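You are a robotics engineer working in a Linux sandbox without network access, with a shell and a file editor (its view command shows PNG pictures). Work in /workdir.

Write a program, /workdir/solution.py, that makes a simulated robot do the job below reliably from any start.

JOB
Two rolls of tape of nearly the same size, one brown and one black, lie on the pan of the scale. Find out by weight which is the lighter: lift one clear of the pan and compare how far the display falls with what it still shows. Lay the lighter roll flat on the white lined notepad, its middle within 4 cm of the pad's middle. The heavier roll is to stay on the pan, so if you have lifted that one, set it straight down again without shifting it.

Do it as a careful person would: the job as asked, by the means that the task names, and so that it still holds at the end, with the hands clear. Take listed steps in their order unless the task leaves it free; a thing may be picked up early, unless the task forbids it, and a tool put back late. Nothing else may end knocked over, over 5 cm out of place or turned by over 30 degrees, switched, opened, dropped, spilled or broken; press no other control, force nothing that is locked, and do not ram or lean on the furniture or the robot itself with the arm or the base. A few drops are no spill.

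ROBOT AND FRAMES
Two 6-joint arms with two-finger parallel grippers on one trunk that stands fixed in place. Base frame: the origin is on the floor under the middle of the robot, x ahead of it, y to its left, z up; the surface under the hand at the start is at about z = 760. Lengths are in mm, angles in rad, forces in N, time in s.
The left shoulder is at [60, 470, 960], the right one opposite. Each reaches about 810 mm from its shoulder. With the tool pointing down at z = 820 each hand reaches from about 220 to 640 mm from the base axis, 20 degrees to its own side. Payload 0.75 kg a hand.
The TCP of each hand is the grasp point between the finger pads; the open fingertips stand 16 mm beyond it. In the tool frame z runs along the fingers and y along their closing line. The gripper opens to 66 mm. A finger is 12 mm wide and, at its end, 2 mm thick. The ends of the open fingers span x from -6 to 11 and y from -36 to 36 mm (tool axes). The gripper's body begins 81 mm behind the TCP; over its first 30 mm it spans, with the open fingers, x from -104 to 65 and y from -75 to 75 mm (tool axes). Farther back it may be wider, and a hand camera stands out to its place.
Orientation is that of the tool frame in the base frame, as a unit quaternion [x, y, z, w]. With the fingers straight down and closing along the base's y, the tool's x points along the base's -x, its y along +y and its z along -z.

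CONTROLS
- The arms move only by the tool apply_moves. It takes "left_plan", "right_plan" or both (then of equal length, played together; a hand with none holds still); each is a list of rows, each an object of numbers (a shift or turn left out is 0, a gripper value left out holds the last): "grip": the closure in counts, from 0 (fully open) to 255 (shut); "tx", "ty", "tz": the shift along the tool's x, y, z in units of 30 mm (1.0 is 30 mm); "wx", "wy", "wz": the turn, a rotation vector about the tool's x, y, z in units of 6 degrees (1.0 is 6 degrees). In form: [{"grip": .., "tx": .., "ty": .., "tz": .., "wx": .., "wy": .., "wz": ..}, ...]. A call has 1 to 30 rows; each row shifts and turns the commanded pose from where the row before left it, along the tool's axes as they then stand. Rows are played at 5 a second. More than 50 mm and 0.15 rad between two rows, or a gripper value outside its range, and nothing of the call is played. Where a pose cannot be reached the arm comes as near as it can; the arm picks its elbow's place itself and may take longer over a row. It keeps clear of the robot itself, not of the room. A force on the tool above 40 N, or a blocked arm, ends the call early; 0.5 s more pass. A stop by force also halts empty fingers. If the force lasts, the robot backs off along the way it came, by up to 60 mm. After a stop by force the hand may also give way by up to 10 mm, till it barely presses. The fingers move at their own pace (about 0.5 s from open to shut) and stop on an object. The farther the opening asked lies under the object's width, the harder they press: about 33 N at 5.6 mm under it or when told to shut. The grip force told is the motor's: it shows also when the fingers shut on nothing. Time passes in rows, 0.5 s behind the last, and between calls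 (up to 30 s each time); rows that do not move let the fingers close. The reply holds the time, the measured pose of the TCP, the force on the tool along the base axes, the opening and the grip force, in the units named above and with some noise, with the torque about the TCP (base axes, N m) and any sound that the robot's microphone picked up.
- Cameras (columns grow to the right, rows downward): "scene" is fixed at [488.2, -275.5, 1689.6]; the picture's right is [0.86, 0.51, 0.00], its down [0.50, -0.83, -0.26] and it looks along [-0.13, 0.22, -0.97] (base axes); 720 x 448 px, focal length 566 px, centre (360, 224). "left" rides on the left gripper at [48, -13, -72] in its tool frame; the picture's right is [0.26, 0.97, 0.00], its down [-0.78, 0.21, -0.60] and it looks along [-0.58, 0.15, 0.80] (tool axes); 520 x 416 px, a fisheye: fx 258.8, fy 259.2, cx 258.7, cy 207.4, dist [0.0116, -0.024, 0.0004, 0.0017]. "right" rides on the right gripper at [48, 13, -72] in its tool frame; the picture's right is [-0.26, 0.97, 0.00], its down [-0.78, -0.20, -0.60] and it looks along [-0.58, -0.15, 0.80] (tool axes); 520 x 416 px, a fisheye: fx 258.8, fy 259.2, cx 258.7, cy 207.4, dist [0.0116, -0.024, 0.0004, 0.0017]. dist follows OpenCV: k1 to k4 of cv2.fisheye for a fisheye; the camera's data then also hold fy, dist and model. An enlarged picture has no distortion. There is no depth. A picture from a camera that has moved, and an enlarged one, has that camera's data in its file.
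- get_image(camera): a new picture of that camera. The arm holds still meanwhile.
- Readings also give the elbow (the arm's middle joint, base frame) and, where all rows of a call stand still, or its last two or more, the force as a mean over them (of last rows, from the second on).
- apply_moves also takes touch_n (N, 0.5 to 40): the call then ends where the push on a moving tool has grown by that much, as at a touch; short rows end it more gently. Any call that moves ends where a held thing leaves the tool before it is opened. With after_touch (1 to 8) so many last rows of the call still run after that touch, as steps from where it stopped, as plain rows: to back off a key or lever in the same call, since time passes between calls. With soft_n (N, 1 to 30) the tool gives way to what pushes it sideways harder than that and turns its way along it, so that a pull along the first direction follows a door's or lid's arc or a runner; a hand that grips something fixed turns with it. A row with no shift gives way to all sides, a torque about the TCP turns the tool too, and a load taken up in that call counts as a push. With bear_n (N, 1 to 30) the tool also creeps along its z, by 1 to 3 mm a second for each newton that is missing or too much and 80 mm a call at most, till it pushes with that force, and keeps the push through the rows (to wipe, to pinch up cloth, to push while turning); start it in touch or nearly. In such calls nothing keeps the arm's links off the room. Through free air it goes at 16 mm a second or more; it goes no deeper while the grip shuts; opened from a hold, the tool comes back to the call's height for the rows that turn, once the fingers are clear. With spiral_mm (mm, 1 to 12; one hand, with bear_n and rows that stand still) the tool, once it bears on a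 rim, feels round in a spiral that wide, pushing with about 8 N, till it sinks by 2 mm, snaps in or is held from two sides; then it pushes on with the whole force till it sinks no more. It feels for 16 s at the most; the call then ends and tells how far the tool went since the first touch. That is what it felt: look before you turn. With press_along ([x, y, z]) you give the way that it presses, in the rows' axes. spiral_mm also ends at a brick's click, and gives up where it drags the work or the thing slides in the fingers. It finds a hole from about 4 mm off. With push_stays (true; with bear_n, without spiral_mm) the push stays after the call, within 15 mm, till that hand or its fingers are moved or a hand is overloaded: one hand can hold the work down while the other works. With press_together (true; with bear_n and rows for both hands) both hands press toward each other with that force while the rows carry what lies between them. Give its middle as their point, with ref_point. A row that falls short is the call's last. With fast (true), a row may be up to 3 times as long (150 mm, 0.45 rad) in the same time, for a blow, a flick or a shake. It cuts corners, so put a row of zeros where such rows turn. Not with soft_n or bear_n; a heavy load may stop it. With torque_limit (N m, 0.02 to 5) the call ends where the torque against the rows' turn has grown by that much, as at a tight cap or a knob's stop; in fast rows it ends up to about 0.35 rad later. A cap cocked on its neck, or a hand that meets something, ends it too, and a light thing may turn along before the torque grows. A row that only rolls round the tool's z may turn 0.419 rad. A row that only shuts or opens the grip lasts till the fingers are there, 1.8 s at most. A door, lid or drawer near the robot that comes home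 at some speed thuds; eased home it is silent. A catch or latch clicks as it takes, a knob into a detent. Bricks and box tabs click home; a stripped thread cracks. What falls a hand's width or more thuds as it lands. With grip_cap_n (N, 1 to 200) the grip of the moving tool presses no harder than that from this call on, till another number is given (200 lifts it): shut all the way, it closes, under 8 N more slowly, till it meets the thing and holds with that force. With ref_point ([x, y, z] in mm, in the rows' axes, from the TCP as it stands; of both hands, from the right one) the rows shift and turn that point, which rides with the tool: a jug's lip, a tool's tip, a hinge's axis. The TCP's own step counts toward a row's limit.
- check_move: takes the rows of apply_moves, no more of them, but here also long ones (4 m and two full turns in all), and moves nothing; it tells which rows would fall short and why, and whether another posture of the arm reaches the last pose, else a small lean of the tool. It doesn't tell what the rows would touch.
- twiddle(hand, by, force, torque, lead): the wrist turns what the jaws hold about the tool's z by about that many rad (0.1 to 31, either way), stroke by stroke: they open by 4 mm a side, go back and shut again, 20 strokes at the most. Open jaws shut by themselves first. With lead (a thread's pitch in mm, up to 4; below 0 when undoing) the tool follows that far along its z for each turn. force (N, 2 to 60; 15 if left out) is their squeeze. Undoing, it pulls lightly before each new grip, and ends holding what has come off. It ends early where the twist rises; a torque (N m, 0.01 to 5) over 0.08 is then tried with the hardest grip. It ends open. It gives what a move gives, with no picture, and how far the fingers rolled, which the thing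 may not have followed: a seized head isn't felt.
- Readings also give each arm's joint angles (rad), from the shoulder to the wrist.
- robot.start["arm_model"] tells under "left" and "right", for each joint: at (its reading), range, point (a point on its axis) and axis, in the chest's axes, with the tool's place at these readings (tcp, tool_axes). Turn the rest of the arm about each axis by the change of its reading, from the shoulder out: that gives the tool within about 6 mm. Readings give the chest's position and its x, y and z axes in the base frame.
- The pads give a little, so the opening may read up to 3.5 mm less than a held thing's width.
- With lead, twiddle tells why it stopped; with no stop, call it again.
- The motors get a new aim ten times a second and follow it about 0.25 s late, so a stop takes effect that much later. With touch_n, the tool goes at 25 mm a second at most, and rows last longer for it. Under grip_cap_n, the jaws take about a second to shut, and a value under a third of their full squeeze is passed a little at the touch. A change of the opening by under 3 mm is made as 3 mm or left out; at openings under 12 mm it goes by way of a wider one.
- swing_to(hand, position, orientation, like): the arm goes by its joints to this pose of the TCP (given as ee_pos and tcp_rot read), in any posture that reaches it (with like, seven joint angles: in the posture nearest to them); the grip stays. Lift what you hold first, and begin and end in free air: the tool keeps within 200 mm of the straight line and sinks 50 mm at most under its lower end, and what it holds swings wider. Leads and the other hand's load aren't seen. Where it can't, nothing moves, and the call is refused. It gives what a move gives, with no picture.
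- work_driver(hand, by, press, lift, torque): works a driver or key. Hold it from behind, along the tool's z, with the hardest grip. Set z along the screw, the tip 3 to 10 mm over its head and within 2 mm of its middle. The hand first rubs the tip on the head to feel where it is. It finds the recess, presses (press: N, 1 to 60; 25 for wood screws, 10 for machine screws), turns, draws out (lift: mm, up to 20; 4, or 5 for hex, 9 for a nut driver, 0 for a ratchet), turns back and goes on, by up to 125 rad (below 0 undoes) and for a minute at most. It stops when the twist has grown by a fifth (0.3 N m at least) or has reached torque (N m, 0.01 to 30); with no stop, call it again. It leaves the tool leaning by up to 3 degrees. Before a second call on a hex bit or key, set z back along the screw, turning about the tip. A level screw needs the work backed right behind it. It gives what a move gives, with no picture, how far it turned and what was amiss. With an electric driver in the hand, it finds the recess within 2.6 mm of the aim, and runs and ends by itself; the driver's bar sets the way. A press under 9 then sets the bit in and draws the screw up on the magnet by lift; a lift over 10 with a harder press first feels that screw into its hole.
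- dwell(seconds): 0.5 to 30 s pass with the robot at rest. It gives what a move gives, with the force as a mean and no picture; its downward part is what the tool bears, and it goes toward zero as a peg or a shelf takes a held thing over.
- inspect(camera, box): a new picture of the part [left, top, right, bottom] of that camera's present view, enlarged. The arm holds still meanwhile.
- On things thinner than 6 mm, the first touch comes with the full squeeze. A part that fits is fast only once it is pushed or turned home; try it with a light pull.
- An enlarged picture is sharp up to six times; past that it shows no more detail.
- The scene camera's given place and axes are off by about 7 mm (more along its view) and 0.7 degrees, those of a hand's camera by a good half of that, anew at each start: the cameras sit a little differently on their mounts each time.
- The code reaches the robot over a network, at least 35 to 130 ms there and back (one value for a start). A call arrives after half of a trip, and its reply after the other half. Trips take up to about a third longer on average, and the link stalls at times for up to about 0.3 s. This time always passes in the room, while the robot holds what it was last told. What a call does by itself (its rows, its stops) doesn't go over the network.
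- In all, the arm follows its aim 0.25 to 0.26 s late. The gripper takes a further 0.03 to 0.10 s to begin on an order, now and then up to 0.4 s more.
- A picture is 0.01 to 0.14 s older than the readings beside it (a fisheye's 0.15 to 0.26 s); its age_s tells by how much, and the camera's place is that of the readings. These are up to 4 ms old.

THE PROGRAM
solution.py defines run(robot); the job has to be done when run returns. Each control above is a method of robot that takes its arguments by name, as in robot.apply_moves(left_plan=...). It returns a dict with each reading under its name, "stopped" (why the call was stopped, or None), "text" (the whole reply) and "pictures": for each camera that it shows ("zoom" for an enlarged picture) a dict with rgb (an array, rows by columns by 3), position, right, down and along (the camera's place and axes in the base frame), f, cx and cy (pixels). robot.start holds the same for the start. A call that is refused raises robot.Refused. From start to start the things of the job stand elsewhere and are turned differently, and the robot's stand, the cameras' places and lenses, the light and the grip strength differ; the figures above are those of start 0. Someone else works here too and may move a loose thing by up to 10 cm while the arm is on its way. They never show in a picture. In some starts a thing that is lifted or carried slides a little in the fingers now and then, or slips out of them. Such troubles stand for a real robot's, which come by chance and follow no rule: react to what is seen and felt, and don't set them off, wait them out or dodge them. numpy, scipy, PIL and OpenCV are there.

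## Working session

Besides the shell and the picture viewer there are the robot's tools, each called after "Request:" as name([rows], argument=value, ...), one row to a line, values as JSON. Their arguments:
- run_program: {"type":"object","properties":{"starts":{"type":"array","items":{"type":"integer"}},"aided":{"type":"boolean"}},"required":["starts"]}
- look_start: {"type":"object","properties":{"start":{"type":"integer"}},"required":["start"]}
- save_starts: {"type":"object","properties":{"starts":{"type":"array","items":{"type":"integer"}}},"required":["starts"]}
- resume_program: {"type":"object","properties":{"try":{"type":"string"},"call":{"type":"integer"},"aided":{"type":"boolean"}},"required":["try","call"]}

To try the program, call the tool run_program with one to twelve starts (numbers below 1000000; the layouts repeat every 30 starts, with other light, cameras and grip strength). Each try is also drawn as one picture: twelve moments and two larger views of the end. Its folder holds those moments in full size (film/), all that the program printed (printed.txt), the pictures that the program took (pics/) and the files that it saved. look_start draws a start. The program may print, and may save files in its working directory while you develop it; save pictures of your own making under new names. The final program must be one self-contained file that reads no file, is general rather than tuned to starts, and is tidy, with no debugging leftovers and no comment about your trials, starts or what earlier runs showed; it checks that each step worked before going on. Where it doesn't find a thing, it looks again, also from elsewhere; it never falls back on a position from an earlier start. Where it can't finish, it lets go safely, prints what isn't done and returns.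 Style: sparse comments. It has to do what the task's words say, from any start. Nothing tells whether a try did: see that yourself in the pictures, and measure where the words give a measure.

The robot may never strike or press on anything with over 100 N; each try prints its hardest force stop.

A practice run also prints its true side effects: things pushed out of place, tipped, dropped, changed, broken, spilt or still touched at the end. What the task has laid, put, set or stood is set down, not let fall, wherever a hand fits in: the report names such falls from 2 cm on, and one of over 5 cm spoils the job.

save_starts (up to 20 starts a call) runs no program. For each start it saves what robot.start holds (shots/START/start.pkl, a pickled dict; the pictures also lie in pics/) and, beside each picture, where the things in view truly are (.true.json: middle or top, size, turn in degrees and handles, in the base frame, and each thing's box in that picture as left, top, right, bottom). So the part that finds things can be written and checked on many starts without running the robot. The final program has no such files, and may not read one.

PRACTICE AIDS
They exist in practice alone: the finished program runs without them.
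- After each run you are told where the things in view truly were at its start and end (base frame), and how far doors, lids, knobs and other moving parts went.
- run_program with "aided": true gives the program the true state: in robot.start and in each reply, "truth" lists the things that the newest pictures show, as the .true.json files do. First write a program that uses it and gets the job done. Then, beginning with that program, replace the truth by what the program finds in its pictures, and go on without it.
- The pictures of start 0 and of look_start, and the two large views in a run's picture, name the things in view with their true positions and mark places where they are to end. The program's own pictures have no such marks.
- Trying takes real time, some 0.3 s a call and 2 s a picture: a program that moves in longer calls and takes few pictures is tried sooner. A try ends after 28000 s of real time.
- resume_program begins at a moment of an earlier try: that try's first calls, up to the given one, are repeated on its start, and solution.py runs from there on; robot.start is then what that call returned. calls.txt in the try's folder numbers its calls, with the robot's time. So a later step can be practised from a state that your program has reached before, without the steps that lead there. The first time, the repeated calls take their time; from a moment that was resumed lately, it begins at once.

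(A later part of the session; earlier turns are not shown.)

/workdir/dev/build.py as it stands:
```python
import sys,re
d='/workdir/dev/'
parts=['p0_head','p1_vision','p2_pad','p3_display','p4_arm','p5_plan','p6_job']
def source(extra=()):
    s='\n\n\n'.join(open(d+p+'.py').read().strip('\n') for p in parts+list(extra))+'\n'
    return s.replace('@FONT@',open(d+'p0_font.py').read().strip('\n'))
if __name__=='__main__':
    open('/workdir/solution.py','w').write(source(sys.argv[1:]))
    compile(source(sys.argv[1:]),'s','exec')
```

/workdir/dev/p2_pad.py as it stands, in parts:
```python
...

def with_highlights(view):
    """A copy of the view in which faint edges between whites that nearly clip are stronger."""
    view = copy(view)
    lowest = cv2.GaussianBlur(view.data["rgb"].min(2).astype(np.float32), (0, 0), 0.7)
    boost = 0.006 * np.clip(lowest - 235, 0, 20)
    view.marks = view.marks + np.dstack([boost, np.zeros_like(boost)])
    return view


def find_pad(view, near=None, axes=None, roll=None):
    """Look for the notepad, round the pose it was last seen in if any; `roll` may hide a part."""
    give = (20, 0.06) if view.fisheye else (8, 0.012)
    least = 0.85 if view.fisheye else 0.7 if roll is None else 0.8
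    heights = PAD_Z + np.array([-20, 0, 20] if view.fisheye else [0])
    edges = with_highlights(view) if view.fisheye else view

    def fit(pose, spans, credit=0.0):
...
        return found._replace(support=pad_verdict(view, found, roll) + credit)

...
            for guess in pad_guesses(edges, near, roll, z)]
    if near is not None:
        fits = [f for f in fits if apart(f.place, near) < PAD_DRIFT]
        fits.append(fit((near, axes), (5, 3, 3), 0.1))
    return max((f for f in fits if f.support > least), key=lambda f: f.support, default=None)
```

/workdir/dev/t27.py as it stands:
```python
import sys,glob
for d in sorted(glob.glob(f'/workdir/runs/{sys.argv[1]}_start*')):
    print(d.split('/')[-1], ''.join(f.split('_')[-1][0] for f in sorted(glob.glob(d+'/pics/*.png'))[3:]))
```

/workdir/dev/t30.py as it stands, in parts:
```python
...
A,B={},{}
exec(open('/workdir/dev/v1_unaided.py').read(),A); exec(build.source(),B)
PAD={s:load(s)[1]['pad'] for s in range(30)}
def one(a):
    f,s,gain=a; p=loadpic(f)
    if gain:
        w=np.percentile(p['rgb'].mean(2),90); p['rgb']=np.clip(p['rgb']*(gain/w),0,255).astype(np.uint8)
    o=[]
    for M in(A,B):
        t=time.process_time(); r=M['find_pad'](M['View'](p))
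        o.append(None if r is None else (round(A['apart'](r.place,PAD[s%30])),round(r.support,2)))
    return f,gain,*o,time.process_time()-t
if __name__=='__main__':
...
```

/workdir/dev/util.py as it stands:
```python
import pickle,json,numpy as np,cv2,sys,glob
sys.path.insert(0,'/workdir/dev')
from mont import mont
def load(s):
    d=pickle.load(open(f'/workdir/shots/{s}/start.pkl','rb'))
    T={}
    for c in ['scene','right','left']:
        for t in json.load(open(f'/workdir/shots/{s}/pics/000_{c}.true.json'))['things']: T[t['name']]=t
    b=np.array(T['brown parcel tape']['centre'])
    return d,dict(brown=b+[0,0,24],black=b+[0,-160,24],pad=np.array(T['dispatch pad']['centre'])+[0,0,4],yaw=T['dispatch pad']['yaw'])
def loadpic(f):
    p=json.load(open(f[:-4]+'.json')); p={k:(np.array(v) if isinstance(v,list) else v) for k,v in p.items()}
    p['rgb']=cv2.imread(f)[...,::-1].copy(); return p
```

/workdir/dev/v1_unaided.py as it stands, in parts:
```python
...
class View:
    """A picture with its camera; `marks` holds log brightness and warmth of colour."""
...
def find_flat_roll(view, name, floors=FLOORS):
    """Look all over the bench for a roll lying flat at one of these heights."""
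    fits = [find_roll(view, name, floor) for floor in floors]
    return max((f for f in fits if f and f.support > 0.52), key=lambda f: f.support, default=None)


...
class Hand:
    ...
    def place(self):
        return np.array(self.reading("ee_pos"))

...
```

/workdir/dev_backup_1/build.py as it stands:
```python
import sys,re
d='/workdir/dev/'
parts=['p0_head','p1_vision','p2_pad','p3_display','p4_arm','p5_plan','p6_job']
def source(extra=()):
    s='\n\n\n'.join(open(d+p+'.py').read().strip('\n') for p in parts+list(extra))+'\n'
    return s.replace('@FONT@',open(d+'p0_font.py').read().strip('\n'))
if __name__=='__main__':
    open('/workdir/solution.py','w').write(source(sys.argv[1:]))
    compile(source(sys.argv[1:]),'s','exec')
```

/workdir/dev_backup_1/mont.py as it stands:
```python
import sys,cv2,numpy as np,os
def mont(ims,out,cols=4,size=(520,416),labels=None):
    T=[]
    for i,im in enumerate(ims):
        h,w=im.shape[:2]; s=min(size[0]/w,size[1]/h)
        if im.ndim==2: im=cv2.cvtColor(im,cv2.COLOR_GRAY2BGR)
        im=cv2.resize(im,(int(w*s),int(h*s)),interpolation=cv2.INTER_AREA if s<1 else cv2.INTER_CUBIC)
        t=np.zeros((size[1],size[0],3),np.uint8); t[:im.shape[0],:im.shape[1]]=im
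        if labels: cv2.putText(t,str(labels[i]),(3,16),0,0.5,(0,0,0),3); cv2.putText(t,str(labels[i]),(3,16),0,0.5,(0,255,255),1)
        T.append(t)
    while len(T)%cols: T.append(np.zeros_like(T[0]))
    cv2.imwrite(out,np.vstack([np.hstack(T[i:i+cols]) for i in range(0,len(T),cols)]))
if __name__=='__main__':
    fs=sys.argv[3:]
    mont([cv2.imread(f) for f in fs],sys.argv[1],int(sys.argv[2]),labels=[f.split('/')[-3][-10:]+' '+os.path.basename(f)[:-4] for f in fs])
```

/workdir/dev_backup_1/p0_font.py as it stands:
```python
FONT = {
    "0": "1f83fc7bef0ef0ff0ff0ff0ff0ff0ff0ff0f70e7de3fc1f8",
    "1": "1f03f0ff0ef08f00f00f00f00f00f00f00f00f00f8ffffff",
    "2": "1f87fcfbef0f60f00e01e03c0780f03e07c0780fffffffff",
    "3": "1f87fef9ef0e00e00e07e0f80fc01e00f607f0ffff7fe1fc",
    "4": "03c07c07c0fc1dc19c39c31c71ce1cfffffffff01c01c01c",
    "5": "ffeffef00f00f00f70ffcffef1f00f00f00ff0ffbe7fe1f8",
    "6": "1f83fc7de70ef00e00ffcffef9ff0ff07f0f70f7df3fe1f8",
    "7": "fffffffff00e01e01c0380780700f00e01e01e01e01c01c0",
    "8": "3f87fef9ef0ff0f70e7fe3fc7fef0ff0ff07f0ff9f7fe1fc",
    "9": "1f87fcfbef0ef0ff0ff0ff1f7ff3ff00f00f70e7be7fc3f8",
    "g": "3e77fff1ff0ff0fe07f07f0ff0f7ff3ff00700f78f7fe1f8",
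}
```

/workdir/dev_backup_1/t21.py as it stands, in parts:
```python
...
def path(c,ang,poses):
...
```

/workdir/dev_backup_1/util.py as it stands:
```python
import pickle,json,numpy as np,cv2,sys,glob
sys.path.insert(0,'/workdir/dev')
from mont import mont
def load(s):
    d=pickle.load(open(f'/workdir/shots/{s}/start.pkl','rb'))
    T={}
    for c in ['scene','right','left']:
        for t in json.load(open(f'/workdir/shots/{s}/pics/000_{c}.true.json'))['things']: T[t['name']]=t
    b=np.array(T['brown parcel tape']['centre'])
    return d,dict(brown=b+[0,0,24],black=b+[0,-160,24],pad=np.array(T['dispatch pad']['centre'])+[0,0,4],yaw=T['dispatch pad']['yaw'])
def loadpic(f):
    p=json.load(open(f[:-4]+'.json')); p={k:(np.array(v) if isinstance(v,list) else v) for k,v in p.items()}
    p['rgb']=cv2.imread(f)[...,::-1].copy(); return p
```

View /workdir/dev/a.png

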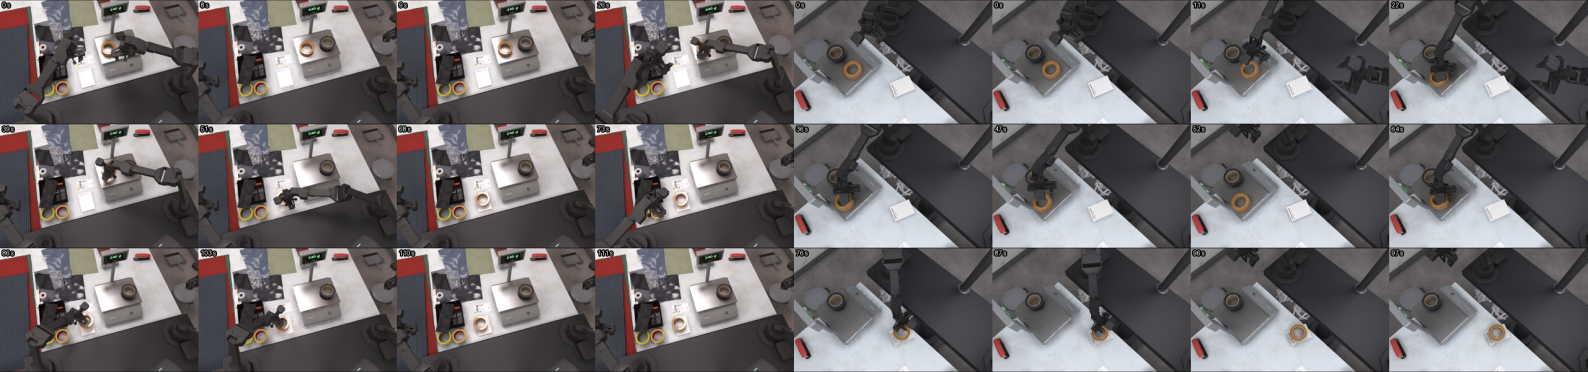

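Request:
run_program(starts=[2027])

```text
start 2027: the program ran to its end; ended at 205 s after 108 calls; force stops 0; side effects: none; picture: runs/034_start2027/film.png
truly, at the start (base frame, mm): brown parcel tape middle [540.0, -123.0, 889.0], turned -90.0 degrees; dispatch pad middle [410.0, 87.0, 764.0], turned -90.0 degrees; amber parcel tape middle [368.0, 329.0, 782.0], turned -90.0 degrees; shipping label middle [555.0, 115.0, 761.0], its own corners [[514.0, 52.0, 761.0], [590.0, 48.0, 761.0], [596.0, 178.0, 761.0], [520.0, 182.0, 761.0]], 100% lying open
truly, at the end (base frame, mm): brown parcel tape middle [411.0, 80.0, 792.0], turned -79.0 degrees; dispatch pad middle [410.0, 87.0, 764.0], turned -90.0 degrees; yellow parcel tape middle [386.0, 434.0, 784.0], turned -90.0 degrees; black divider board middle [522.0, 397.0, 835.0], turned -111.0 degrees; amber parcel tape middle [368.0, 329.0, 782.0], turned -90.0 degrees; parcel scale tare button middle [396.0, -263.0, 824.0], slid to -0.0 (shut 0.0, open 2.0); mat grip pack middle [521.0, 390.0, 776.0], turned -93.0 degrees; duct tape middle [540.0, -283.0, 889.0], turned -90.0 degrees; mat grip pack middle [511.0, 346.0, 776.0], turned -93.0 degrees; black grip box middle [547.0, 367.0, 797.0], turned -93.0 degrees; mat grip pack middle [519.0, 345.0, 768.0], turned -93.0 degrees
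truly, parts that move: parcel scale tare button slides from 0 (shut) to 2 (open) mm: -0 at the start, -0 to -0 on the way, -0 at the end; top drawer unit drawer slides from 0 (shut) to 455 (open) mm: 0 at the start, 0 to 0 on the way, 0 at the end
The brown roll weighs 200 g, the black one 240 g.
The brown roll lies 13 mm from the notepad's middle.
The black roll lies on the pan.
```

```bash
cd /workdir && python3 dev/t27.py 034; cat > dev/t32.py <<'E'
import sys; sys.path.insert(0,'/workdir/dev')
import build; exec(build.source())
from util import *
np.set_printoptions(precision=0,suppress=True,linewidth=200)
ims=[]
for f in sorted(glob.glob(f'runs/034_start2027/pics/*.png'))[7:]:
    if 'zoom' in f: continue
    v=View(loadpic(f)); r=find_flat_roll(v,'brown')
    on=r.place if r and r.place[2]<850 else None
    p=find_pad(v,np.array([410,87.,768]),np.eye(3),on)
    print(f.split('/')[-1][:-4],'white',round(v.white),'roll',r and (r.place,round(r.support,2)),'pad',p and (p.place,round(float(p.support),2)))
E
python3 dev/t32.py
```

```text
034_start2027 ssssrlrlrrllzzrrzzzzsrsssslrrlrrrrsrsssls
009_right white 227 roll None pad None
013_left white 255 roll (array([ 525., -145.,  911.]), 0.74) pad None
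017_right white 217 roll None pad None
021_left white 254 roll (array([ 520., -151.,  915.]), 0.52) pad None
025_right white 223 roll (array([ 534., -111.,  907.]), 0.81) pad None
029_right white 204 roll (array([ 536., -102.,  913.]), 0.61) pad None
033_left white 253 roll (array([ 528., -143.,  909.]), 0.83) pad (array([401.,  73., 767.]), 1.0)
036_left white 228 roll (array([ 531., -141.,  910.]), 0.73) pad None
043_right white 195 roll (array([ 535., -117.,  916.]), 0.83) pad None
045_right white 210 roll (array([ 536., -120.,  914.]), 0.81) pad None
062_scene white 255 roll (array([ 539., -122.,  914.]), 0.59) pad None
063_right white 184 roll (array([ 537., -126.,  923.]), 0.55) pad None
074_scene white 255 roll (array([ 542., -121.,  910.]), 0.81) pad None
075_scene white 255 roll (array([ 542., -121.,  910.]), 0.82) pad None
076_scene white 255 roll (array([ 542., -121.,  909.]), 0.83) pad None
077_scene white 255 roll (array([ 542., -121.,  910.]), 0.82) pad None
079_left white 255 roll (array([ 523., -149.,  915.]), 0.69) pad None
083_right white 228 roll (array([ 535., -108.,  908.]), 0.56) pad None
087_right white 209 roll None pad None
091_left white 250 roll (array([ 527., -140.,  913.]), 0.73) pad (array([399.,  72., 767.]), 1.0)
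095_right white 201 roll (array([ 535., -110.,  916.]), 0.83) pad None
097_right white 200 roll (array([ 588., -141.,  912.]), 0.64) pad None
099_right white 187 roll (array([ 591., -148.,  921.]), 0.86) pad None
101_right white 195 roll (array([ 594., -145.,  917.]), 0.87) pad None
106_scene white 255 roll (array([ 590., -149.,  915.]), 0.59) pad None
108_right white 199 roll None pad None
123_scene white 255 roll (array([412.,  77., 811.]), 0.84) pad None
124_scene white 255 roll (array([412.,  77., 811.]), 0.86) pad None
125_scene white 255 roll (array([412.,  77., 811.]), 0.84) pad None
127_left white 241 roll (array([397.,  61., 815.]), 0.77) pad (array([395.,  66., 768.]), 0.95)
128_scene white 255 roll (array([412.,  77., 811.]), 0.85) pad None
```

```bash
cd /workdir && python3 - <<'E'
import cv2,numpy as np
d='runs/034_start2027/pics/'
cv2.imwrite('dev/a.png',np.hstack([cv2.imread(d+f+'.png') for f in ('025_right','083_right','063_right')]))
E
```

```text
(no output)
```

View /workdir/dev/a.png

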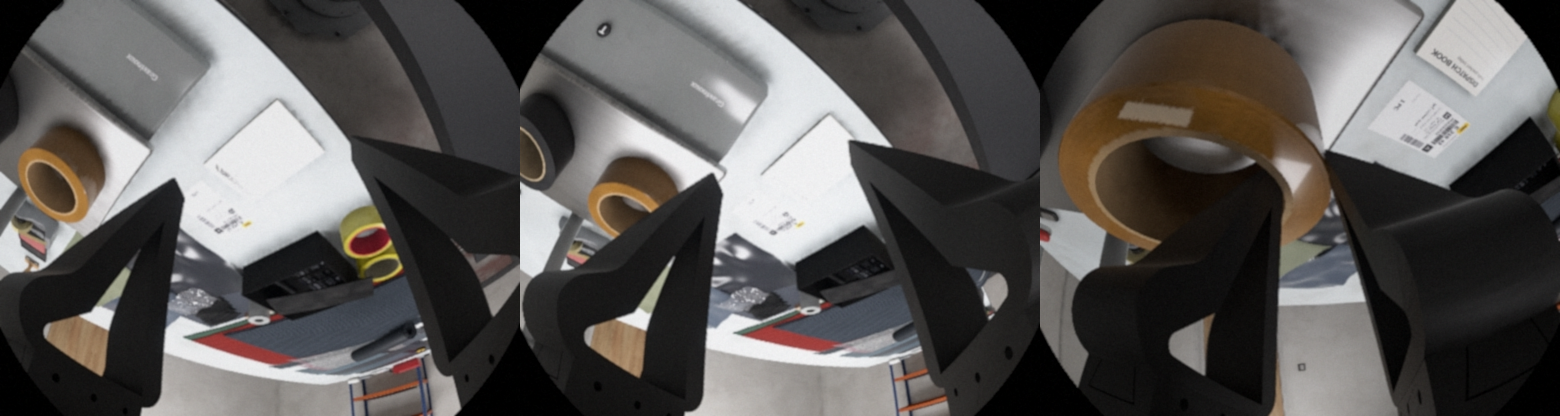

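```bash
cd /workdir && cp solution.py dev/v2_unaided.py && python3 - <<'E'
p='/workdir/dev/p2_pad.py'; s=open(p).read()
old=s[s.index('def with_highlights'):s.index('def find_pad(')]
new='''def by_whiteness(view):
    """A copy of the view whose marks set paper off from a pale table, also near clipping."""
    view = copy(view)
    lowest = cv2.GaussianBlur(view.data["rgb"].min(2).astype(np.float32), (0, 0), 0.7)
    light = np.log(lowest + 20) + 0.006 * np.clip(lowest - 235, 0, 20)
    view.marks = np.dstack([light + 0.3 * np.clip(view.marks[..., 1], -0.15, 0.05), view.marks[..., 1]])
    return view


'''
s=s.replace(old,new).replace('with_highlights(view)','by_whiteness(view)')
open(p,'w').write(s)
E
sed -i 's/v1_unaided/v2_unaided/; s/print(one((.*$/print([one((f"\/workdir\/runs\/{f}.png",17,0))[2:4] for f in ("032_start2027\/pics\/013_left","034_start2027\/pics\/025_right","034_start2027\/pics\/033_left")])/' dev/t30.py; sed -i 's/round(r.support,2))/round(float(r.support),2))/' dev/t30.py; timeout 570 python3 dev/t30.py
```

```text
[((20, 0.88), (20, 0.92)), (None, (21, 0.85)), ((17, 1.0), (17, 1.0))]
```

```bash
cd /workdir && nproc && pkill -f t30.py; sed -i 's/    for M in(A,B):/    for M in(B,):/; s/return f,gain,\*o,/return f,gain,None,*o,/; s/for k,n in((2,.old.),(3,.new.)):/for k,n in((3,"new"),):/' dev/t30.py && (python3 -u dev/t30.py > dev/t30.out 2>&1 &) ; for i in $(seq 56); do sleep 10; grep -q "^time" dev/t30.out && break; done; cat dev/t30.out
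```

```text
2
[(None, (20, 0.92)), (None, (21, 0.85)), (None, (17, 1.0))]
0 left new right 66 wrong [('025_start41', 47, 0.93)]
0 right new right 29 wrong [('38', 45, 0.88)]
268 left new right 14 wrong []
time 2.5346884296842105
```

```bash
cd /workdir && pgrep -f t30.py; python3 - <<'E'
p='/workdir/dev/p2_pad.py'; s=open(p).read()
a="np.dstack([light + 0.3 * np.clip(view.marks[..., 1], -0.15, 0.05), view.marks[..., 1]])"
assert a in s
open(p,'w').write(s.replace(a,"np.dstack([light, view.marks[..., 1]])"))
E
sed -i 's/Pool(8)/Pool(2)/' dev/t30.py; (python3 -u dev/t30.py > dev/t30.out 2>&1 &) ; for i in $(seq 56); do sleep 10; grep -q "^time" dev/t30.out && break; done; cat dev/t30.out
```

```text
[(None, (20, 0.91)), (None, None), (None, (17, 1.0))]
0 left new right 66 wrong [('025_start41', 47, 0.96)]
0 right new right 29 wrong [('38', 45, 0.85)]
268 left new right 11 wrong []
time 2.178633617228074
```

```bash
cd /workdir && python3 - <<'E'
p='/workdir/dev/p2_pad.py'; s=open(p).read()
a="    view.marks = np.dstack([light, view.marks[..., 1]])\n"
assert a in s
s=s.replace(a,"    warmth = view.marks[..., 1]\n    view.marks = np.dstack([light + 0.3 * np.clip(warmth, -0.15, 0.05), warmth])\n")
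open(p,'w').write(s)
E
python3 dev/build.py && awk 'length>100{print FNR": "length}' solution.py; grep -nE "truth|open\(|log\.txt|INJECT" solution.py; md5sum solution.py; sed -n '/^def by_whiteness/,/^def glow_spot/p' solution.py
```

```text
3fd39d618ecf6677cca089defd85fd08  solution.py
def by_whiteness(view):
    """A copy of the view whose marks set paper off from a pale table, also near clipping."""
    view = copy(view)
    lowest = cv2.GaussianBlur(view.data["rgb"].min(2).astype(np.float32), (0, 0), 0.7)
    light = np.log(lowest + 20) + 0.006 * np.clip(lowest - 235, 0, 20)
    warmth = view.marks[..., 1]
    view.marks = np.dstack([light + 0.3 * np.clip(warmth, -0.15, 0.05), warmth])
    return view


def find_pad(view, near=None, axes=None, roll=None):
    """Look for the notepad, round the pose it was last seen in if any; `roll` may hide a part."""
    give = (20, 0.06) if view.fisheye else (8, 0.012)
    least = 0.85 if view.fisheye else 0.7 if roll is None else 0.8
    heights = PAD_Z + np.array([-20, 0, 20] if view.fisheye else [0])
    edges = by_whiteness(view) if view.fisheye else view

    def fit(pose, spans, credit=0.0):
        found = fit_outline(edges, pad_outline(view, roll), *pose, spans, give)
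        return found._replace(support=pad_verdict(view, found, roll) + credit)

    fits = [fit(guess, (10, 7, 5, 3, 3)) for z in heights
            for guess in pad_guesses(edges, near, roll, z)]
    if near is not None:
        fits = [f for f in fits if apart(f.place, near) < PAD_DRIFT]
        fits.append(fit((near, axes), (5, 3, 3), 0.1))
    return max((f for f in fits if f.support > least), key=lambda f: f.support, default=None)


def glow_spot(view, near, within):
```

Request:
run_program(starts=[3010,3011,3012,3013,3014,3015,3016,3017,3018,3019])

```text
start 3010: the program ran to its end; ended at 71 s after 53 calls; force stops 0; side effects: none; picture: runs/035_start3010/film.png
truly, at the start (base frame, mm): brown parcel tape middle [490.0, -296.0, 889.0], turned -90.0 degrees; dispatch pad middle [414.0, -55.0, 764.0], turned 20.0 degrees; black divider board middle [472.0, 397.0, 835.0], turned -111.0 degrees; yellow parcel tape middle [336.0, 434.0, 784.0], turned -90.0 degrees; white ballpoint pen middle [382.0, 491.0, 766.0], turned -93.0 degrees; mat grip pack middle [469.0, 435.0, 776.0], turned -93.0 degrees; mat grip pack middle [471.0, 390.0, 776.0], turned -93.0 degrees; black grip box middle [497.0, 367.0, 797.0], turned -93.0 degrees; mat grip pack middle [461.0, 346.0, 776.0], turned -93.0 degrees; amber parcel tape middle [318.0, 329.0, 782.0], turned -90.0 degrees; white ballpoint pen middle [532.0, 473.0, 766.0], turned -91.0 degrees; mat grip pack middle [469.0, 345.0, 768.0], turned -93.0 degrees; mat grip pack middle [463.0, 301.0, 776.0], turned -93.0 degrees; mat grip pack middle [459.0, 301.0, 768.0], turned -93.0 degrees; orange crayon marker middle [559.0, 356.0, 774.0], turned 177.0 degrees; small white box middle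 [627.0, 443.0, 774.0], turned -94.0 degrees
truly, at the end (base frame, mm): brown parcel tape middle [413.0, -47.0, 792.0], turned -58.0 degrees; dispatch pad middle [414.0, -55.0, 764.0], turned 20.0 degrees; parcel scale tare button middle [346.0, -436.0, 824.0], slid to -0.0 (shut 0.0, open 2.0); duct tape middle [490.0, -456.0, 889.0], turned -90.0 degrees; yellow parcel tape middle [336.0, 434.0, 784.0], turned -90.0 degrees; black divider board middle [472.0, 397.0, 835.0], turned -111.0 degrees; parcel scale middle [490.0, -376.0, 970.0], turned -90.0 degrees; amber parcel tape middle [318.0, 329.0, 782.0], turned -90.0 degrees; mat grip pack middle [471.0, 390.0, 776.0], turned -93.0 degrees; mat grip pack middle [461.0, 346.0, 776.0], turned -93.0 degrees; black grip box middle [497.0, 367.0, 797.0], turned -93.0 degrees; mat grip pack middle [469.0, 345.0, 768.0], turned -93.0 degrees; mat grip pack middle [463.0, 301.0, 776.0], turned -93.0 degrees
truly, parts that move: parcel scale tare button slides from 0 (shut) to 2 (open) mm: -0 at the start, -0 to -0 on the way, -0 at the end
The brown roll weighs 200 g, the black one 240 g.
The brown roll lies 9 mm from the notepad's middle.
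The black roll lies on the pan.

start 3011: the program ran to its end; ended at 73 s after 53 calls; force stops 0; side effects: none; picture: runs/035_start3011/film.png
truly, at the start (base frame, mm): brown parcel tape middle [490.0, -147.0, 889.0], turned -90.0 degrees; dispatch pad middle [346.0, 54.0, 764.0], turned -114.0 degrees; amber parcel tape middle [318.0, 329.0, 782.0], turned -90.0 degrees; shipping label middle [505.0, 115.0, 761.0], its own corners [[464.0, 52.0, 761.0], [540.0, 48.0, 761.0], [546.0, 178.0, 761.0], [470.0, 182.0, 761.0]], 100% lying open; mat grip pack middle [463.0, 301.0, 776.0], turned -93.0 degrees; mat grip pack middle [461.0, 346.0, 776.0], turned -93.0 degrees; parcel scale tare button middle [346.0, -287.0, 824.0], slid to -0.0 (shut 0.0, open 2.0); black divider board middle [472.0, 397.0, 835.0], turned -111.0 degrees; parcel scale middle [490.0, -227.0, 970.0], turned -90.0 degrees
truly, at the end (base frame, mm): brown parcel tape middle [340.0, 57.0, 792.0], turned -72.0 degrees; dispatch pad middle [346.0, 54.0, 764.0], turned -114.0 degrees; yellow parcel tape middle [336.0, 434.0, 784.0], turned -90.0 degrees; black divider board middle [472.0, 397.0, 835.0], turned -111.0 degrees; amber parcel tape middle [318.0, 329.0, 782.0], turned -90.0 degrees; parcel scale tare button middle [346.0, -287.0, 824.0], slid to -0.0 (shut 0.0, open 2.0); duct tape middle [490.0, -307.0, 889.0], turned -90.0 degrees; mat grip pack middle [471.0, 390.0, 776.0], turned -93.0 degrees; mat grip pack middle [461.0, 346.0, 776.0], turned -93.0 degrees; black grip box middle [497.0, 367.0, 797.0], turned -93.0 degrees; mat grip pack middle [469.0, 345.0, 768.0], turned -93.0 degrees; mat grip pack middle [463.0, 301.0, 776.0], turned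 -93.0 degrees
truly, parts that move: parcel scale tare button slides from 0 (shut) to 2 (open) mm: -0 at the start, -0 to -0 on the way, -0 at the end
The brown roll weighs 200 g, the black one 240 g.
The brown roll lies 6 mm from the notepad's middle.
The black roll lies on the pan.

start 3012: the program ran to its end; ended at 59 s after 47 calls; force stops 0; side effects: none; picture: runs/035_start3012/film.png
truly, at the start (base frame, mm): brown parcel tape middle [490.0, -323.0, 889.0], turned -90.0 degrees; dispatch pad middle [333.0, -112.0, 764.0], turned -156.0 degrees; black divider board middle [472.0, 397.0, 835.0], turned -111.0 degrees; yellow parcel tape middle [336.0, 434.0, 784.0], turned -90.0 degrees; mat grip pack middle [469.0, 435.0, 776.0], turned -93.0 degrees; white ballpoint pen middle [382.0, 491.0, 766.0], turned -93.0 degrees; mat grip pack middle [471.0, 390.0, 776.0], turned -93.0 degrees; mat grip pack middle [467.0, 390.0, 768.0], turned -93.0 degrees; black grip box middle [497.0, 367.0, 797.0], turned -93.0 degrees; mat grip pack middle [461.0, 346.0, 776.0], turned -93.0 degrees; amber parcel tape middle [318.0, 329.0, 782.0], turned -90.0 degrees; white ballpoint pen middle [532.0, 473.0, 766.0], turned -91.0 degrees; mat grip pack middle [469.0, 345.0, 768.0], turned -93.0 degrees; mat grip pack middle [463.0, 301.0, 776.0], turned -93.0 degrees; mat grip pack middle [459.0, 301.0, 768.0], turned -93.0 degrees; orange crayon marker middle [559.0, 356.0, 774.0], turned 177.0 degrees
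truly, at the end (base frame, mm): brown parcel tape middle [323.0, -108.0, 792.0], turned -82.0 degrees; dispatch pad middle [333.0, -112.0, 764.0], turned -156.0 degrees; parcel scale tare button middle [346.0, -463.0, 824.0], slid to -0.0 (shut 0.0, open 2.0); duct tape middle [490.0, -483.0, 889.0], turned -90.0 degrees; yellow parcel tape middle [336.0, 434.0, 784.0], turned -90.0 degrees; black divider board middle [472.0, 397.0, 835.0], turned -111.0 degrees; parcel scale middle [490.0, -403.0, 970.0], turned -90.0 degrees; amber parcel tape middle [318.0, 329.0, 782.0], turned -90.0 degrees; mat grip pack middle [471.0, 390.0, 776.0], turned -93.0 degrees; mat grip pack middle [461.0, 346.0, 776.0], turned -93.0 degrees; black grip box middle [497.0, 367.0, 797.0], turned -93.0 degrees; mat grip pack middle [469.0, 345.0, 768.0], turned -93.0 degrees; mat grip pack middle [463.0, 301.0, 776.0], turned -93.0 degrees
truly, parts that move: parcel scale tare button slides from 0 (shut) to 2 (open) mm: -0 at the start, -0 to -0 on the way, -0 at the end; stapler arm turns from 0 (shut) to 9 (open) degrees: -0 at the start, -0 to -0 on the way, -0 at the end
The brown roll weighs 200 g, the black one 240 g.
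The brown roll lies 12 mm from the notepad's middle.
The black roll lies on the pan.

start 3013: the program ran to its end; ended at 64 s after 49 calls; force stops 0; side effects: none; picture: runs/035_start3013/film.png
truly, at the start (base frame, mm): brown parcel tape middle [440.0, -69.0, 889.0], turned -90.0 degrees; dispatch pad middle [310.0, 141.0, 764.0], turned -90.0 degrees; amber parcel tape middle [268.0, 329.0, 782.0], turned -90.0 degrees; black divider board middle [422.0, 397.0, 835.0], turned -112.0 degrees; mat grip pack middle [413.0, 301.0, 776.0], turned -93.0 degrees; mat grip pack middle [411.0, 346.0, 776.0], turned -93.0 degrees; shipping label middle [455.0, 115.0, 761.0], its own corners [[414.0, 52.0, 761.0], [490.0, 48.0, 761.0], [496.0, 178.0, 761.0], [420.0, 182.0, 761.0]], 100% lying open; mat grip pack middle [419.0, 345.0, 768.0], turned -93.0 degrees; black grip box middle [447.0, 367.0, 797.0], turned -93.0 degrees; mat grip pack middle [421.0, 390.0, 776.0], turned -93.0 degrees; yellow parcel tape middle [286.0, 434.0, 784.0], turned -90.0 degrees; orange crayon marker middle [509.0, 356.0, 774.0], turned 177.0 degrees; parcel scale middle [440.0, -149.0, 970.0], turned -90.0 degrees
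truly, at the end (base frame, mm): brown parcel tape middle [312.0, 141.0, 792.0], turned -43.0 degrees; dispatch pad middle [310.0, 141.0, 764.0], turned -90.0 degrees; yellow parcel tape middle [286.0, 434.0, 784.0], turned -90.0 degrees; black divider board middle [422.0, 397.0, 835.0], turned -112.0 degrees; mat grip pack middle [421.0, 390.0, 776.0], turned -93.0 degrees; amber parcel tape middle [268.0, 329.0, 782.0], turned -90.0 degrees; black grip box middle [447.0, 367.0, 797.0], turned -93.0 degrees; mat grip pack middle [411.0, 346.0, 776.0], turned -93.0 degrees; mat grip pack middle [419.0, 345.0, 768.0], turned -93.0 degrees; mat grip pack middle [413.0, 301.0, 776.0], turned -93.0 degrees; mat grip pack middle [409.0, 301.0, 768.0], turned -93.0 degrees; duct tape middle [440.0, -229.0, 889.0], turned -90.0 degrees; orange crayon marker middle [509.0, 356.0, 774.0], turned 177.0 degrees; small white box middle [577.0, 443.0, 774.0], turned -94.0 degrees; parcel scale tare button middle [296.0, -209.0, 824.0], slid to -0.0 (shut 0.0, open 2.0); grey doormat middle [519.0, 806.0, 775.0], its own corners [[134.0, 1101.0, 730.0], [130.0, 583.0, 731.0], [913.0, 526.0, 778.0], [929.0, 1011.0, 778.0]], 100% lying open
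truly, parts that move: parcel scale tare button slides from 0 (shut) to 2 (open) mm: -0 at the start, -0 to -0 on the way, -0 at the end
The brown roll weighs 200 g, the black one 240 g.
The brown roll lies 4 mm from the notepad's middle.
The black roll lies on the pan.

start 3014: the program ran to its end; ended at 62 s after 51 calls; force stops 0; side effects: none; picture: runs/035_start3014/film.png
truly, at the start (base frame, mm): brown parcel tape middle [490.0, -156.0, 889.0], turned -90.0 degrees; dispatch pad middle [335.0, 52.0, 764.0], turned 129.0 degrees; parcel scale tare button middle [346.0, -296.0, 824.0], slid to -0.0 (shut 0.0, open 2.0); duct tape middle [490.0, -316.0, 889.0], turned -90.0 degrees; parcel scale middle [490.0, -236.0, 970.0], turned -90.0 degrees; amber parcel tape middle [318.0, 329.0, 782.0], turned -90.0 degrees; shipping label middle [505.0, 115.0, 761.0], its own corners [[464.0, 52.0, 761.0], [540.0, 48.0, 761.0], [546.0, 178.0, 761.0], [470.0, 182.0, 761.0]], 100% lying open; mat grip pack middle [463.0, 301.0, 776.0], turned -93.0 degrees; mat grip pack middle [459.0, 301.0, 768.0], turned -93.0 degrees; mat grip pack middle [461.0, 346.0, 776.0], turned -93.0 degrees; black divider board middle [472.0, 397.0, 835.0], turned -112.0 degrees
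truly, at the end (base frame, mm): brown parcel tape middle [334.0, 47.0, 792.0], turned -49.0 degrees; dispatch pad middle [335.0, 52.0, 764.0], turned 129.0 degrees; black divider board middle [472.0, 397.0, 835.0], turned -112.0 degrees; parcel scale tare button middle [346.0, -296.0, 824.0], slid to -0.0 (shut 0.0, open 2.0); duct tape middle [490.0, -316.0, 889.0], turned -90.0 degrees; amber parcel tape middle [318.0, 329.0, 782.0], turned -90.0 degrees; mat grip pack middle [461.0, 346.0, 776.0], turned -93.0 degrees; black grip box middle [497.0, 367.0, 797.0], turned -93.0 degrees; mat grip pack middle [469.0, 345.0, 768.0], turned -93.0 degrees; mat grip pack middle [463.0, 301.0, 776.0], turned -93.0 degrees; mat grip pack middle [459.0, 301.0, 768.0], turned -93.0 degrees
truly, parts that move: parcel scale tare button slides from 0 (shut) to 2 (open) mm: -0 at the start, -0 to -0 on the way, -0 at the end
The brown roll weighs 200 g, the black one 240 g.
The brown roll lies 6 mm from the notepad's middle.
The black roll lies on the pan.

start 3015: the program ran to its end; ended at 60 s after 48 calls; force stops 0; side effects: none; picture: runs/035_start3015/film.png
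truly, at the start (base frame, mm): brown parcel tape middle [440.0, -160.0, 889.0], turned -90.0 degrees; dispatch pad middle [310.0, 50.0, 764.0], turned -90.0 degrees; duct tape middle [440.0, -320.0, 889.0], turned -90.0 degrees; parcel scale tare button middle [296.0, -300.0, 824.0], slid to -0.0 (shut 0.0, open 2.0); parcel scale middle [440.0, -240.0, 970.0], turned -90.0 degrees; amber parcel tape middle [268.0, 279.0, 782.0], turned -90.0 degrees; shipping label middle [455.0, 65.0, 761.0], its own corners [[414.0, 2.0, 761.0], [490.0, -2.0, 761.0], [496.0, 128.0, 761.0], [420.0, 132.0, 761.0]], 100% lying open; mat grip pack middle [413.0, 251.0, 776.0], turned -93.0 degrees; black divider board middle [422.0, 347.0, 835.0], turned -112.0 degrees; mat grip pack middle [411.0, 296.0, 776.0], turned -93.0 degrees; mat grip pack middle [419.0, 295.0, 768.0], turned -93.0 degrees; black grip box middle [447.0, 317.0, 797.0], turned -93.0 degrees; yellow parcel tape middle [286.0, 384.0, 784.0], turned -90.0 degrees; mat grip pack middle [421.0, 340.0, 776.0], turned -93.0 degrees; mat grip pack middle [417.0, 340.0, 768.0], turned -93.0 degrees; orange crayon marker middle [509.0, 306.0, 774.0], turned 177.0 degrees
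truly, at the end (base frame, mm): brown parcel tape middle [302.0, 48.0, 792.0], turned -5.0 degrees; dispatch pad middle [310.0, 50.0, 764.0], turned -90.0 degrees; yellow parcel tape middle [286.0, 384.0, 784.0], turned -90.0 degrees; duct tape middle [440.0, -320.0, 889.0], turned -90.0 degrees; black divider board middle [422.0, 347.0, 835.0], turned -112.0 degrees; parcel scale tare button middle [296.0, -300.0, 824.0], slid to -0.0 (shut 0.0, open 2.0); mat grip pack middle [421.0, 340.0, 776.0], turned -93.0 degrees; amber parcel tape middle [268.0, 279.0, 782.0], turned -90.0 degrees; black grip box middle [447.0, 317.0, 797.0], turned -93.0 degrees; mat grip pack middle [411.0, 296.0, 776.0], turned -93.0 degrees; grey doormat middle [519.0, 756.0, 775.0], its own corners [[134.0, 1051.0, 730.0], [130.0, 533.0, 731.0], [913.0, 476.0, 778.0], [929.0, 961.0, 778.0]], 100% lying open; mat grip pack middle [419.0, 295.0, 768.0], turned -93.0 degrees; grey doormat middle [527.0, 752.0, 770.0], its own corners [[141.0, 1048.0, 729.0], [135.0, 530.0, 729.0], [919.0, 475.0, 773.0], [937.0, 960.0, 773.0]], 100% lying open; parcel scale middle [440.0, -240.0, 970.0], turned -90.0 degrees; mat grip pack middle [413.0, 251.0, 776.0], turned -93.0 degrees; small white box middle [577.0, 393.0, 774.0], turned -94.0 degrees
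truly, parts that move: parcel scale tare button slides from 0 (shut) to 2 (open) mm: -0 at the start, -0 to -0 on the way, -0 at the end
The brown roll weighs 200 g, the black one 240 g.
The brown roll lies 8 mm from the notepad's middle.
The black roll lies on the pan.

start 3016: the program ran to its end; ended at 56 s after 46 calls; force stops 0; side effects: none; picture: runs/035_start3016/film.png
truly, at the start (base frame, mm): brown parcel tape middle [440.0, -137.0, 889.0], turned -90.0 degrees; dispatch pad middle [310.0, 73.0, 764.0], turned -90.0 degrees; duct tape middle [440.0, -297.0, 889.0], turned -90.0 degrees; parcel scale middle [440.0, -217.0, 970.0], turned -90.0 degrees; parcel scale tare button middle [296.0, -277.0, 824.0], slid to -0.0 (shut 0.0, open 2.0); amber parcel tape middle [268.0, 279.0, 782.0], turned -90.0 degrees; mat grip pack middle [413.0, 251.0, 776.0], turned -93.0 degrees; shipping label middle [455.0, 65.0, 761.0], its own corners [[414.0, 2.0, 761.0], [490.0, -2.0, 761.0], [496.0, 128.0, 761.0], [420.0, 132.0, 761.0]], 100% lying open; black divider board middle [422.0, 347.0, 835.0], turned -111.0 degrees; mat grip pack middle [411.0, 296.0, 776.0], turned -93.0 degrees; mat grip pack middle [419.0, 295.0, 768.0], turned -93.0 degrees; black grip box middle [447.0, 317.0, 797.0], turned -93.0 degrees; yellow parcel tape middle [286.0, 384.0, 784.0], turned -90.0 degrees; mat grip pack middle [421.0, 340.0, 776.0], turned -93.0 degrees; mat grip pack middle [417.0, 340.0, 768.0], turned -93.0 degrees; orange crayon marker middle [509.0, 306.0, 774.0], turned 177.0 degrees
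truly, at the end (base frame, mm): brown parcel tape middle [307.0, 69.0, 792.0], turned -35.0 degrees; dispatch pad middle [310.0, 74.0, 764.0], turned -90.0 degrees; yellow parcel tape middle [286.0, 384.0, 784.0], turned -90.0 degrees; black divider board middle [422.0, 347.0, 835.0], turned -111.0 degrees; duct tape middle [440.0, -297.0, 889.0], turned -90.0 degrees; parcel scale tare button middle [296.0, -277.0, 824.0], slid to -0.0 (shut 0.0, open 2.0); mat grip pack middle [421.0, 340.0, 776.0], turned -93.0 degrees; amber parcel tape middle [268.0, 279.0, 782.0], turned -90.0 degrees; black grip box middle [447.0, 317.0, 797.0], turned -93.0 degrees; mat grip pack middle [411.0, 296.0, 776.0], turned -93.0 degrees; mat grip pack middle [419.0, 295.0, 768.0], turned -93.0 degrees; grey doormat middle [518.0, 757.0, 775.0], its own corners [[134.0, 1051.0, 730.0], [130.0, 533.0, 731.0], [913.0, 476.0, 778.0], [929.0, 961.0, 778.0]], 100% lying open; grey doormat middle [527.0, 753.0, 770.0], its own corners [[140.0, 1048.0, 729.0], [135.0, 530.0, 729.0], [919.0, 475.0, 773.0], [936.0, 960.0, 773.0]], 100% lying open; mat grip pack middle [413.0, 251.0, 776.0], turned -93.0 degrees; small white box middle [577.0, 393.0, 774.0], turned -94.0 degrees; orange crayon marker middle [509.0, 306.0, 774.0], turned 177.0 degrees
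truly, parts that move: parcel scale tare button slides from 0 (shut) to 2 (open) mm: -0 at the start, -0 to -0 on the way, -0 at the end
The brown roll weighs 200 g, the black one 240 g.
The brown roll lies 6 mm from the notepad's middle.
The black roll lies on the pan.

start 3017: the program ran to its end; ended at 57 s after 43 calls; force stops 0; side effects: none; picture: runs/035_start3017/film.png
truly, at the start (base frame, mm): brown parcel tape middle [540.0, -123.0, 889.0], turned -90.0 degrees; dispatch pad middle [410.0, 87.0, 764.0], turned -90.0 degrees; amber parcel tape middle [368.0, 329.0, 782.0], turned -90.0 degrees; shipping label middle [555.0, 115.0, 761.0], its own corners [[514.0, 52.0, 761.0], [590.0, 48.0, 761.0], [596.0, 178.0, 761.0], [520.0, 182.0, 761.0]], 100% lying open; mat grip pack middle [513.0, 301.0, 776.0], turned -93.0 degrees; mat grip pack middle [511.0, 346.0, 776.0], turned -93.0 degrees; black divider board middle [522.0, 397.0, 835.0], turned -112.0 degrees; yellow parcel tape middle [386.0, 434.0, 784.0], turned -90.0 degrees
truly, at the end (base frame, mm): brown parcel tape middle [394.0, 97.0, 792.0], turned -68.0 degrees; dispatch pad middle [410.0, 87.0, 764.0], turned -90.0 degrees; yellow parcel tape middle [386.0, 434.0, 784.0], turned -90.0 degrees; black divider board middle [522.0, 397.0, 835.0], turned -112.0 degrees; amber parcel tape middle [368.0, 329.0, 782.0], turned -90.0 degrees; parcel scale tare button middle [396.0, -263.0, 824.0], slid to -0.0 (shut 0.0, open 2.0); duct tape middle [540.0, -283.0, 889.0], turned -90.0 degrees; mat grip pack middle [521.0, 390.0, 776.0], turned -93.0 degrees; mat grip pack middle [511.0, 346.0, 776.0], turned -93.0 degrees; black grip box middle [547.0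, 367.0, 797.0], turned -93.0 degrees; mat grip pack middle [519.0, 345.0, 768.0], turned -93.0 degrees
truly, parts that move: parcel scale tare button slides from 0 (shut) to 2 (open) mm: -0 at the start, -0 to -0 on the way, -0 at the end; top drawer unit drawer slides from 0 (shut) to 455 (open) mm: 0 at the start, 0 to 0 on the way, 0 at the end
The brown roll weighs 200 g, the black one 240 g.
The brown roll lies 19 mm from the notepad's middle.
The black roll lies on the pan.

start 3018: the program ran to its end; ended at 64 s after 49 calls; force stops 0; side effects: none; picture: runs/035_start3018/film.png
truly, at the start (base frame, mm): brown parcel tape middle [440.0, -109.0, 889.0], turned -90.0 degrees; dispatch pad middle [310.0, 101.0, 764.0], turned -90.0 degrees; amber parcel tape middle [268.0, 279.0, 782.0], turned -90.0 degrees; black divider board middle [422.0, 347.0, 835.0], turned -111.0 degrees; mat grip pack middle [413.0, 251.0, 776.0], turned -93.0 degrees; mat grip pack middle [411.0, 296.0, 776.0], turned -93.0 degrees; shipping label middle [455.0, 65.0, 761.0], its own corners [[414.0, 2.0, 761.0], [490.0, -2.0, 761.0], [496.0, 128.0, 761.0], [420.0, 132.0, 761.0]], 100% lying open; mat grip pack middle [419.0, 295.0, 768.0], turned -93.0 degrees; yellow parcel tape middle [286.0, 384.0, 784.0], turned -90.0 degrees; black grip box middle [447.0, 317.0, 797.0], turned -93.0 degrees; mat grip pack middle [421.0, 340.0, 776.0], turned -93.0 degrees
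truly, at the end (base frame, mm): brown parcel tape middle [313.0, 102.0, 792.0], turned -35.0 degrees; dispatch pad middle [311.0, 102.0, 764.0], turned -90.0 degrees; yellow parcel tape middle [286.0, 384.0, 784.0], turned -90.0 degrees; black divider board middle [422.0, 347.0, 835.0], turned -111.0 degrees; duct tape middle [440.0, -269.0, 889.0], turned -90.0 degrees; mat grip pack middle [421.0, 340.0, 776.0], turned -93.0 degrees; amber parcel tape middle [268.0, 279.0, 782.0], turned -90.0 degrees; parcel scale tare button middle [296.0, -249.0, 824.0], slid to -0.0 (shut 0.0, open 2.0); black grip box middle [447.0, 317.0, 797.0], turned -93.0 degrees; mat grip pack middle [411.0, 296.0, 776.0], turned -93.0 degrees; grey doormat middle [518.0, 757.0, 775.0], its own corners [[134.0, 1051.0, 730.0], [130.0, 533.0, 731.0], [913.0, 476.0, 778.0], [929.0, 961.0, 778.0]], 100% lying open; mat grip pack middle [419.0, 295.0, 768.0], turned -93.0 degrees; grey doormat middle [527.0, 753.0, 770.0], its own corners [[140.0, 1048.0, 729.0], [135.0, 530.0, 729.0], [919.0, 475.0, 773.0], [936.0, 960.0, 773.0]], 100% lying open; mat grip pack middle [413.0, 251.0, 776.0], turned -93.0 degrees; mat grip pack middle [409.0, 251.0, 768.0], turned -93.0 degrees
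truly, parts that move: parcel scale tare button slides from 0 (shut) to 2 (open) mm: -0 at the start, -0 to -0 on the way, -0 at the end
The brown roll weighs 200 g, the black one 240 g.
The brown roll lies 2 mm from the notepad's middle.
The black roll lies on the pan.

start 3019: the program ran to its end; ended at 58 s after 49 calls; force stops 0; side effects: none; picture: runs/035_start3019/film.png
truly, at the start (base frame, mm): brown parcel tape middle [490.0, -137.0, 889.0], turned -90.0 degrees; dispatch pad middle [374.0, 48.0, 764.0], turned -137.0 degrees; duct tape middle [490.0, -297.0, 889.0], turned -90.0 degrees; parcel scale tare button middle [346.0, -277.0, 824.0], slid to -0.0 (shut 0.0, open 2.0); parcel scale middle [490.0, -217.0, 970.0], turned -90.0 degrees; shipping label middle [505.0, 115.0, 761.0], its own corners [[464.0, 52.0, 761.0], [540.0, 48.0, 761.0], [546.0, 178.0, 761.0], [470.0, 182.0, 761.0]], 100% lying open; amber parcel tape middle [318.0, 329.0, 782.0], turned -90.0 degrees; mat grip pack middle [463.0, 301.0, 776.0], turned -93.0 degrees; mat grip pack middle [461.0, 346.0, 776.0], turned -93.0 degrees; black divider board middle [472.0, 397.0, 835.0], turned -112.0 degrees
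truly, at the end (base frame, mm): brown parcel tape middle [376.0, 41.0, 792.0], turned -74.0 degrees; dispatch pad middle [374.0, 48.0, 764.0], turned -137.0 degrees; yellow parcel tape middle [336.0, 434.0, 784.0], turned -90.0 degrees; black divider board middle [472.0, 397.0, 835.0], turned -112.0 degrees; amber parcel tape middle [318.0, 329.0, 782.0], turned -90.0 degrees; parcel scale tare button middle [346.0, -277.0, 824.0], slid to -0.0 (shut 0.0, open 2.0); duct tape middle [490.0, -297.0, 889.0], turned -90.0 degrees; mat grip pack middle [471.0, 390.0, 776.0], turned -93.0 degrees; mat grip pack middle [461.0, 346.0, 776.0], turned -93.0 degrees; black grip box middle [497.0, 367.0, 797.0], turned -93.0 degrees; mat grip pack middle [469.0, 345.0, 768.0], turned -93.0 degrees; mat grip pack middle [463.0, 301.0, 776.0], turned -93.0 degrees
truly, parts that move: parcel scale tare button slides from 0 (shut) to 2 (open) mm: -0 at the start, -0 to -0 on the way, -0 at the end
The brown roll weighs 200 g, the black one 240 g.
The brown roll lies 8 mm from the notepad's middle.
The black roll lies on the pan.
```

```bash
cd /workdir && md5sum solution.py && wc -l solution.py && ls && python3 dev/t27.py 035 2>&1 | head -60
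```

```text
3fd39d618ecf6677cca089defd85fd08  solution.py
1107 solution.py
dev
dev_backup_1
pics
runs
shots
solution.py
start0
035_start3010 sssslzzrrzzzzsrssrss
035_start3011 ssslzzrrrrzzzzsrsss
035_start3012 ssslzzrrzzzzsrsss
035_start3013 ssslzzrrzzzzsrsss
035_start3014 ssslzzrrzzzzsrsss
035_start3015 ssslzzrrzzzzsrsss
035_start3016 ssslzzrrzzzzsrsss
035_start3017 ssslzzrrzzzzsrsss
035_start3018 ssslzzrrzzzzsrsss
035_start3019 ssslzzrrzzzzsrsss
```

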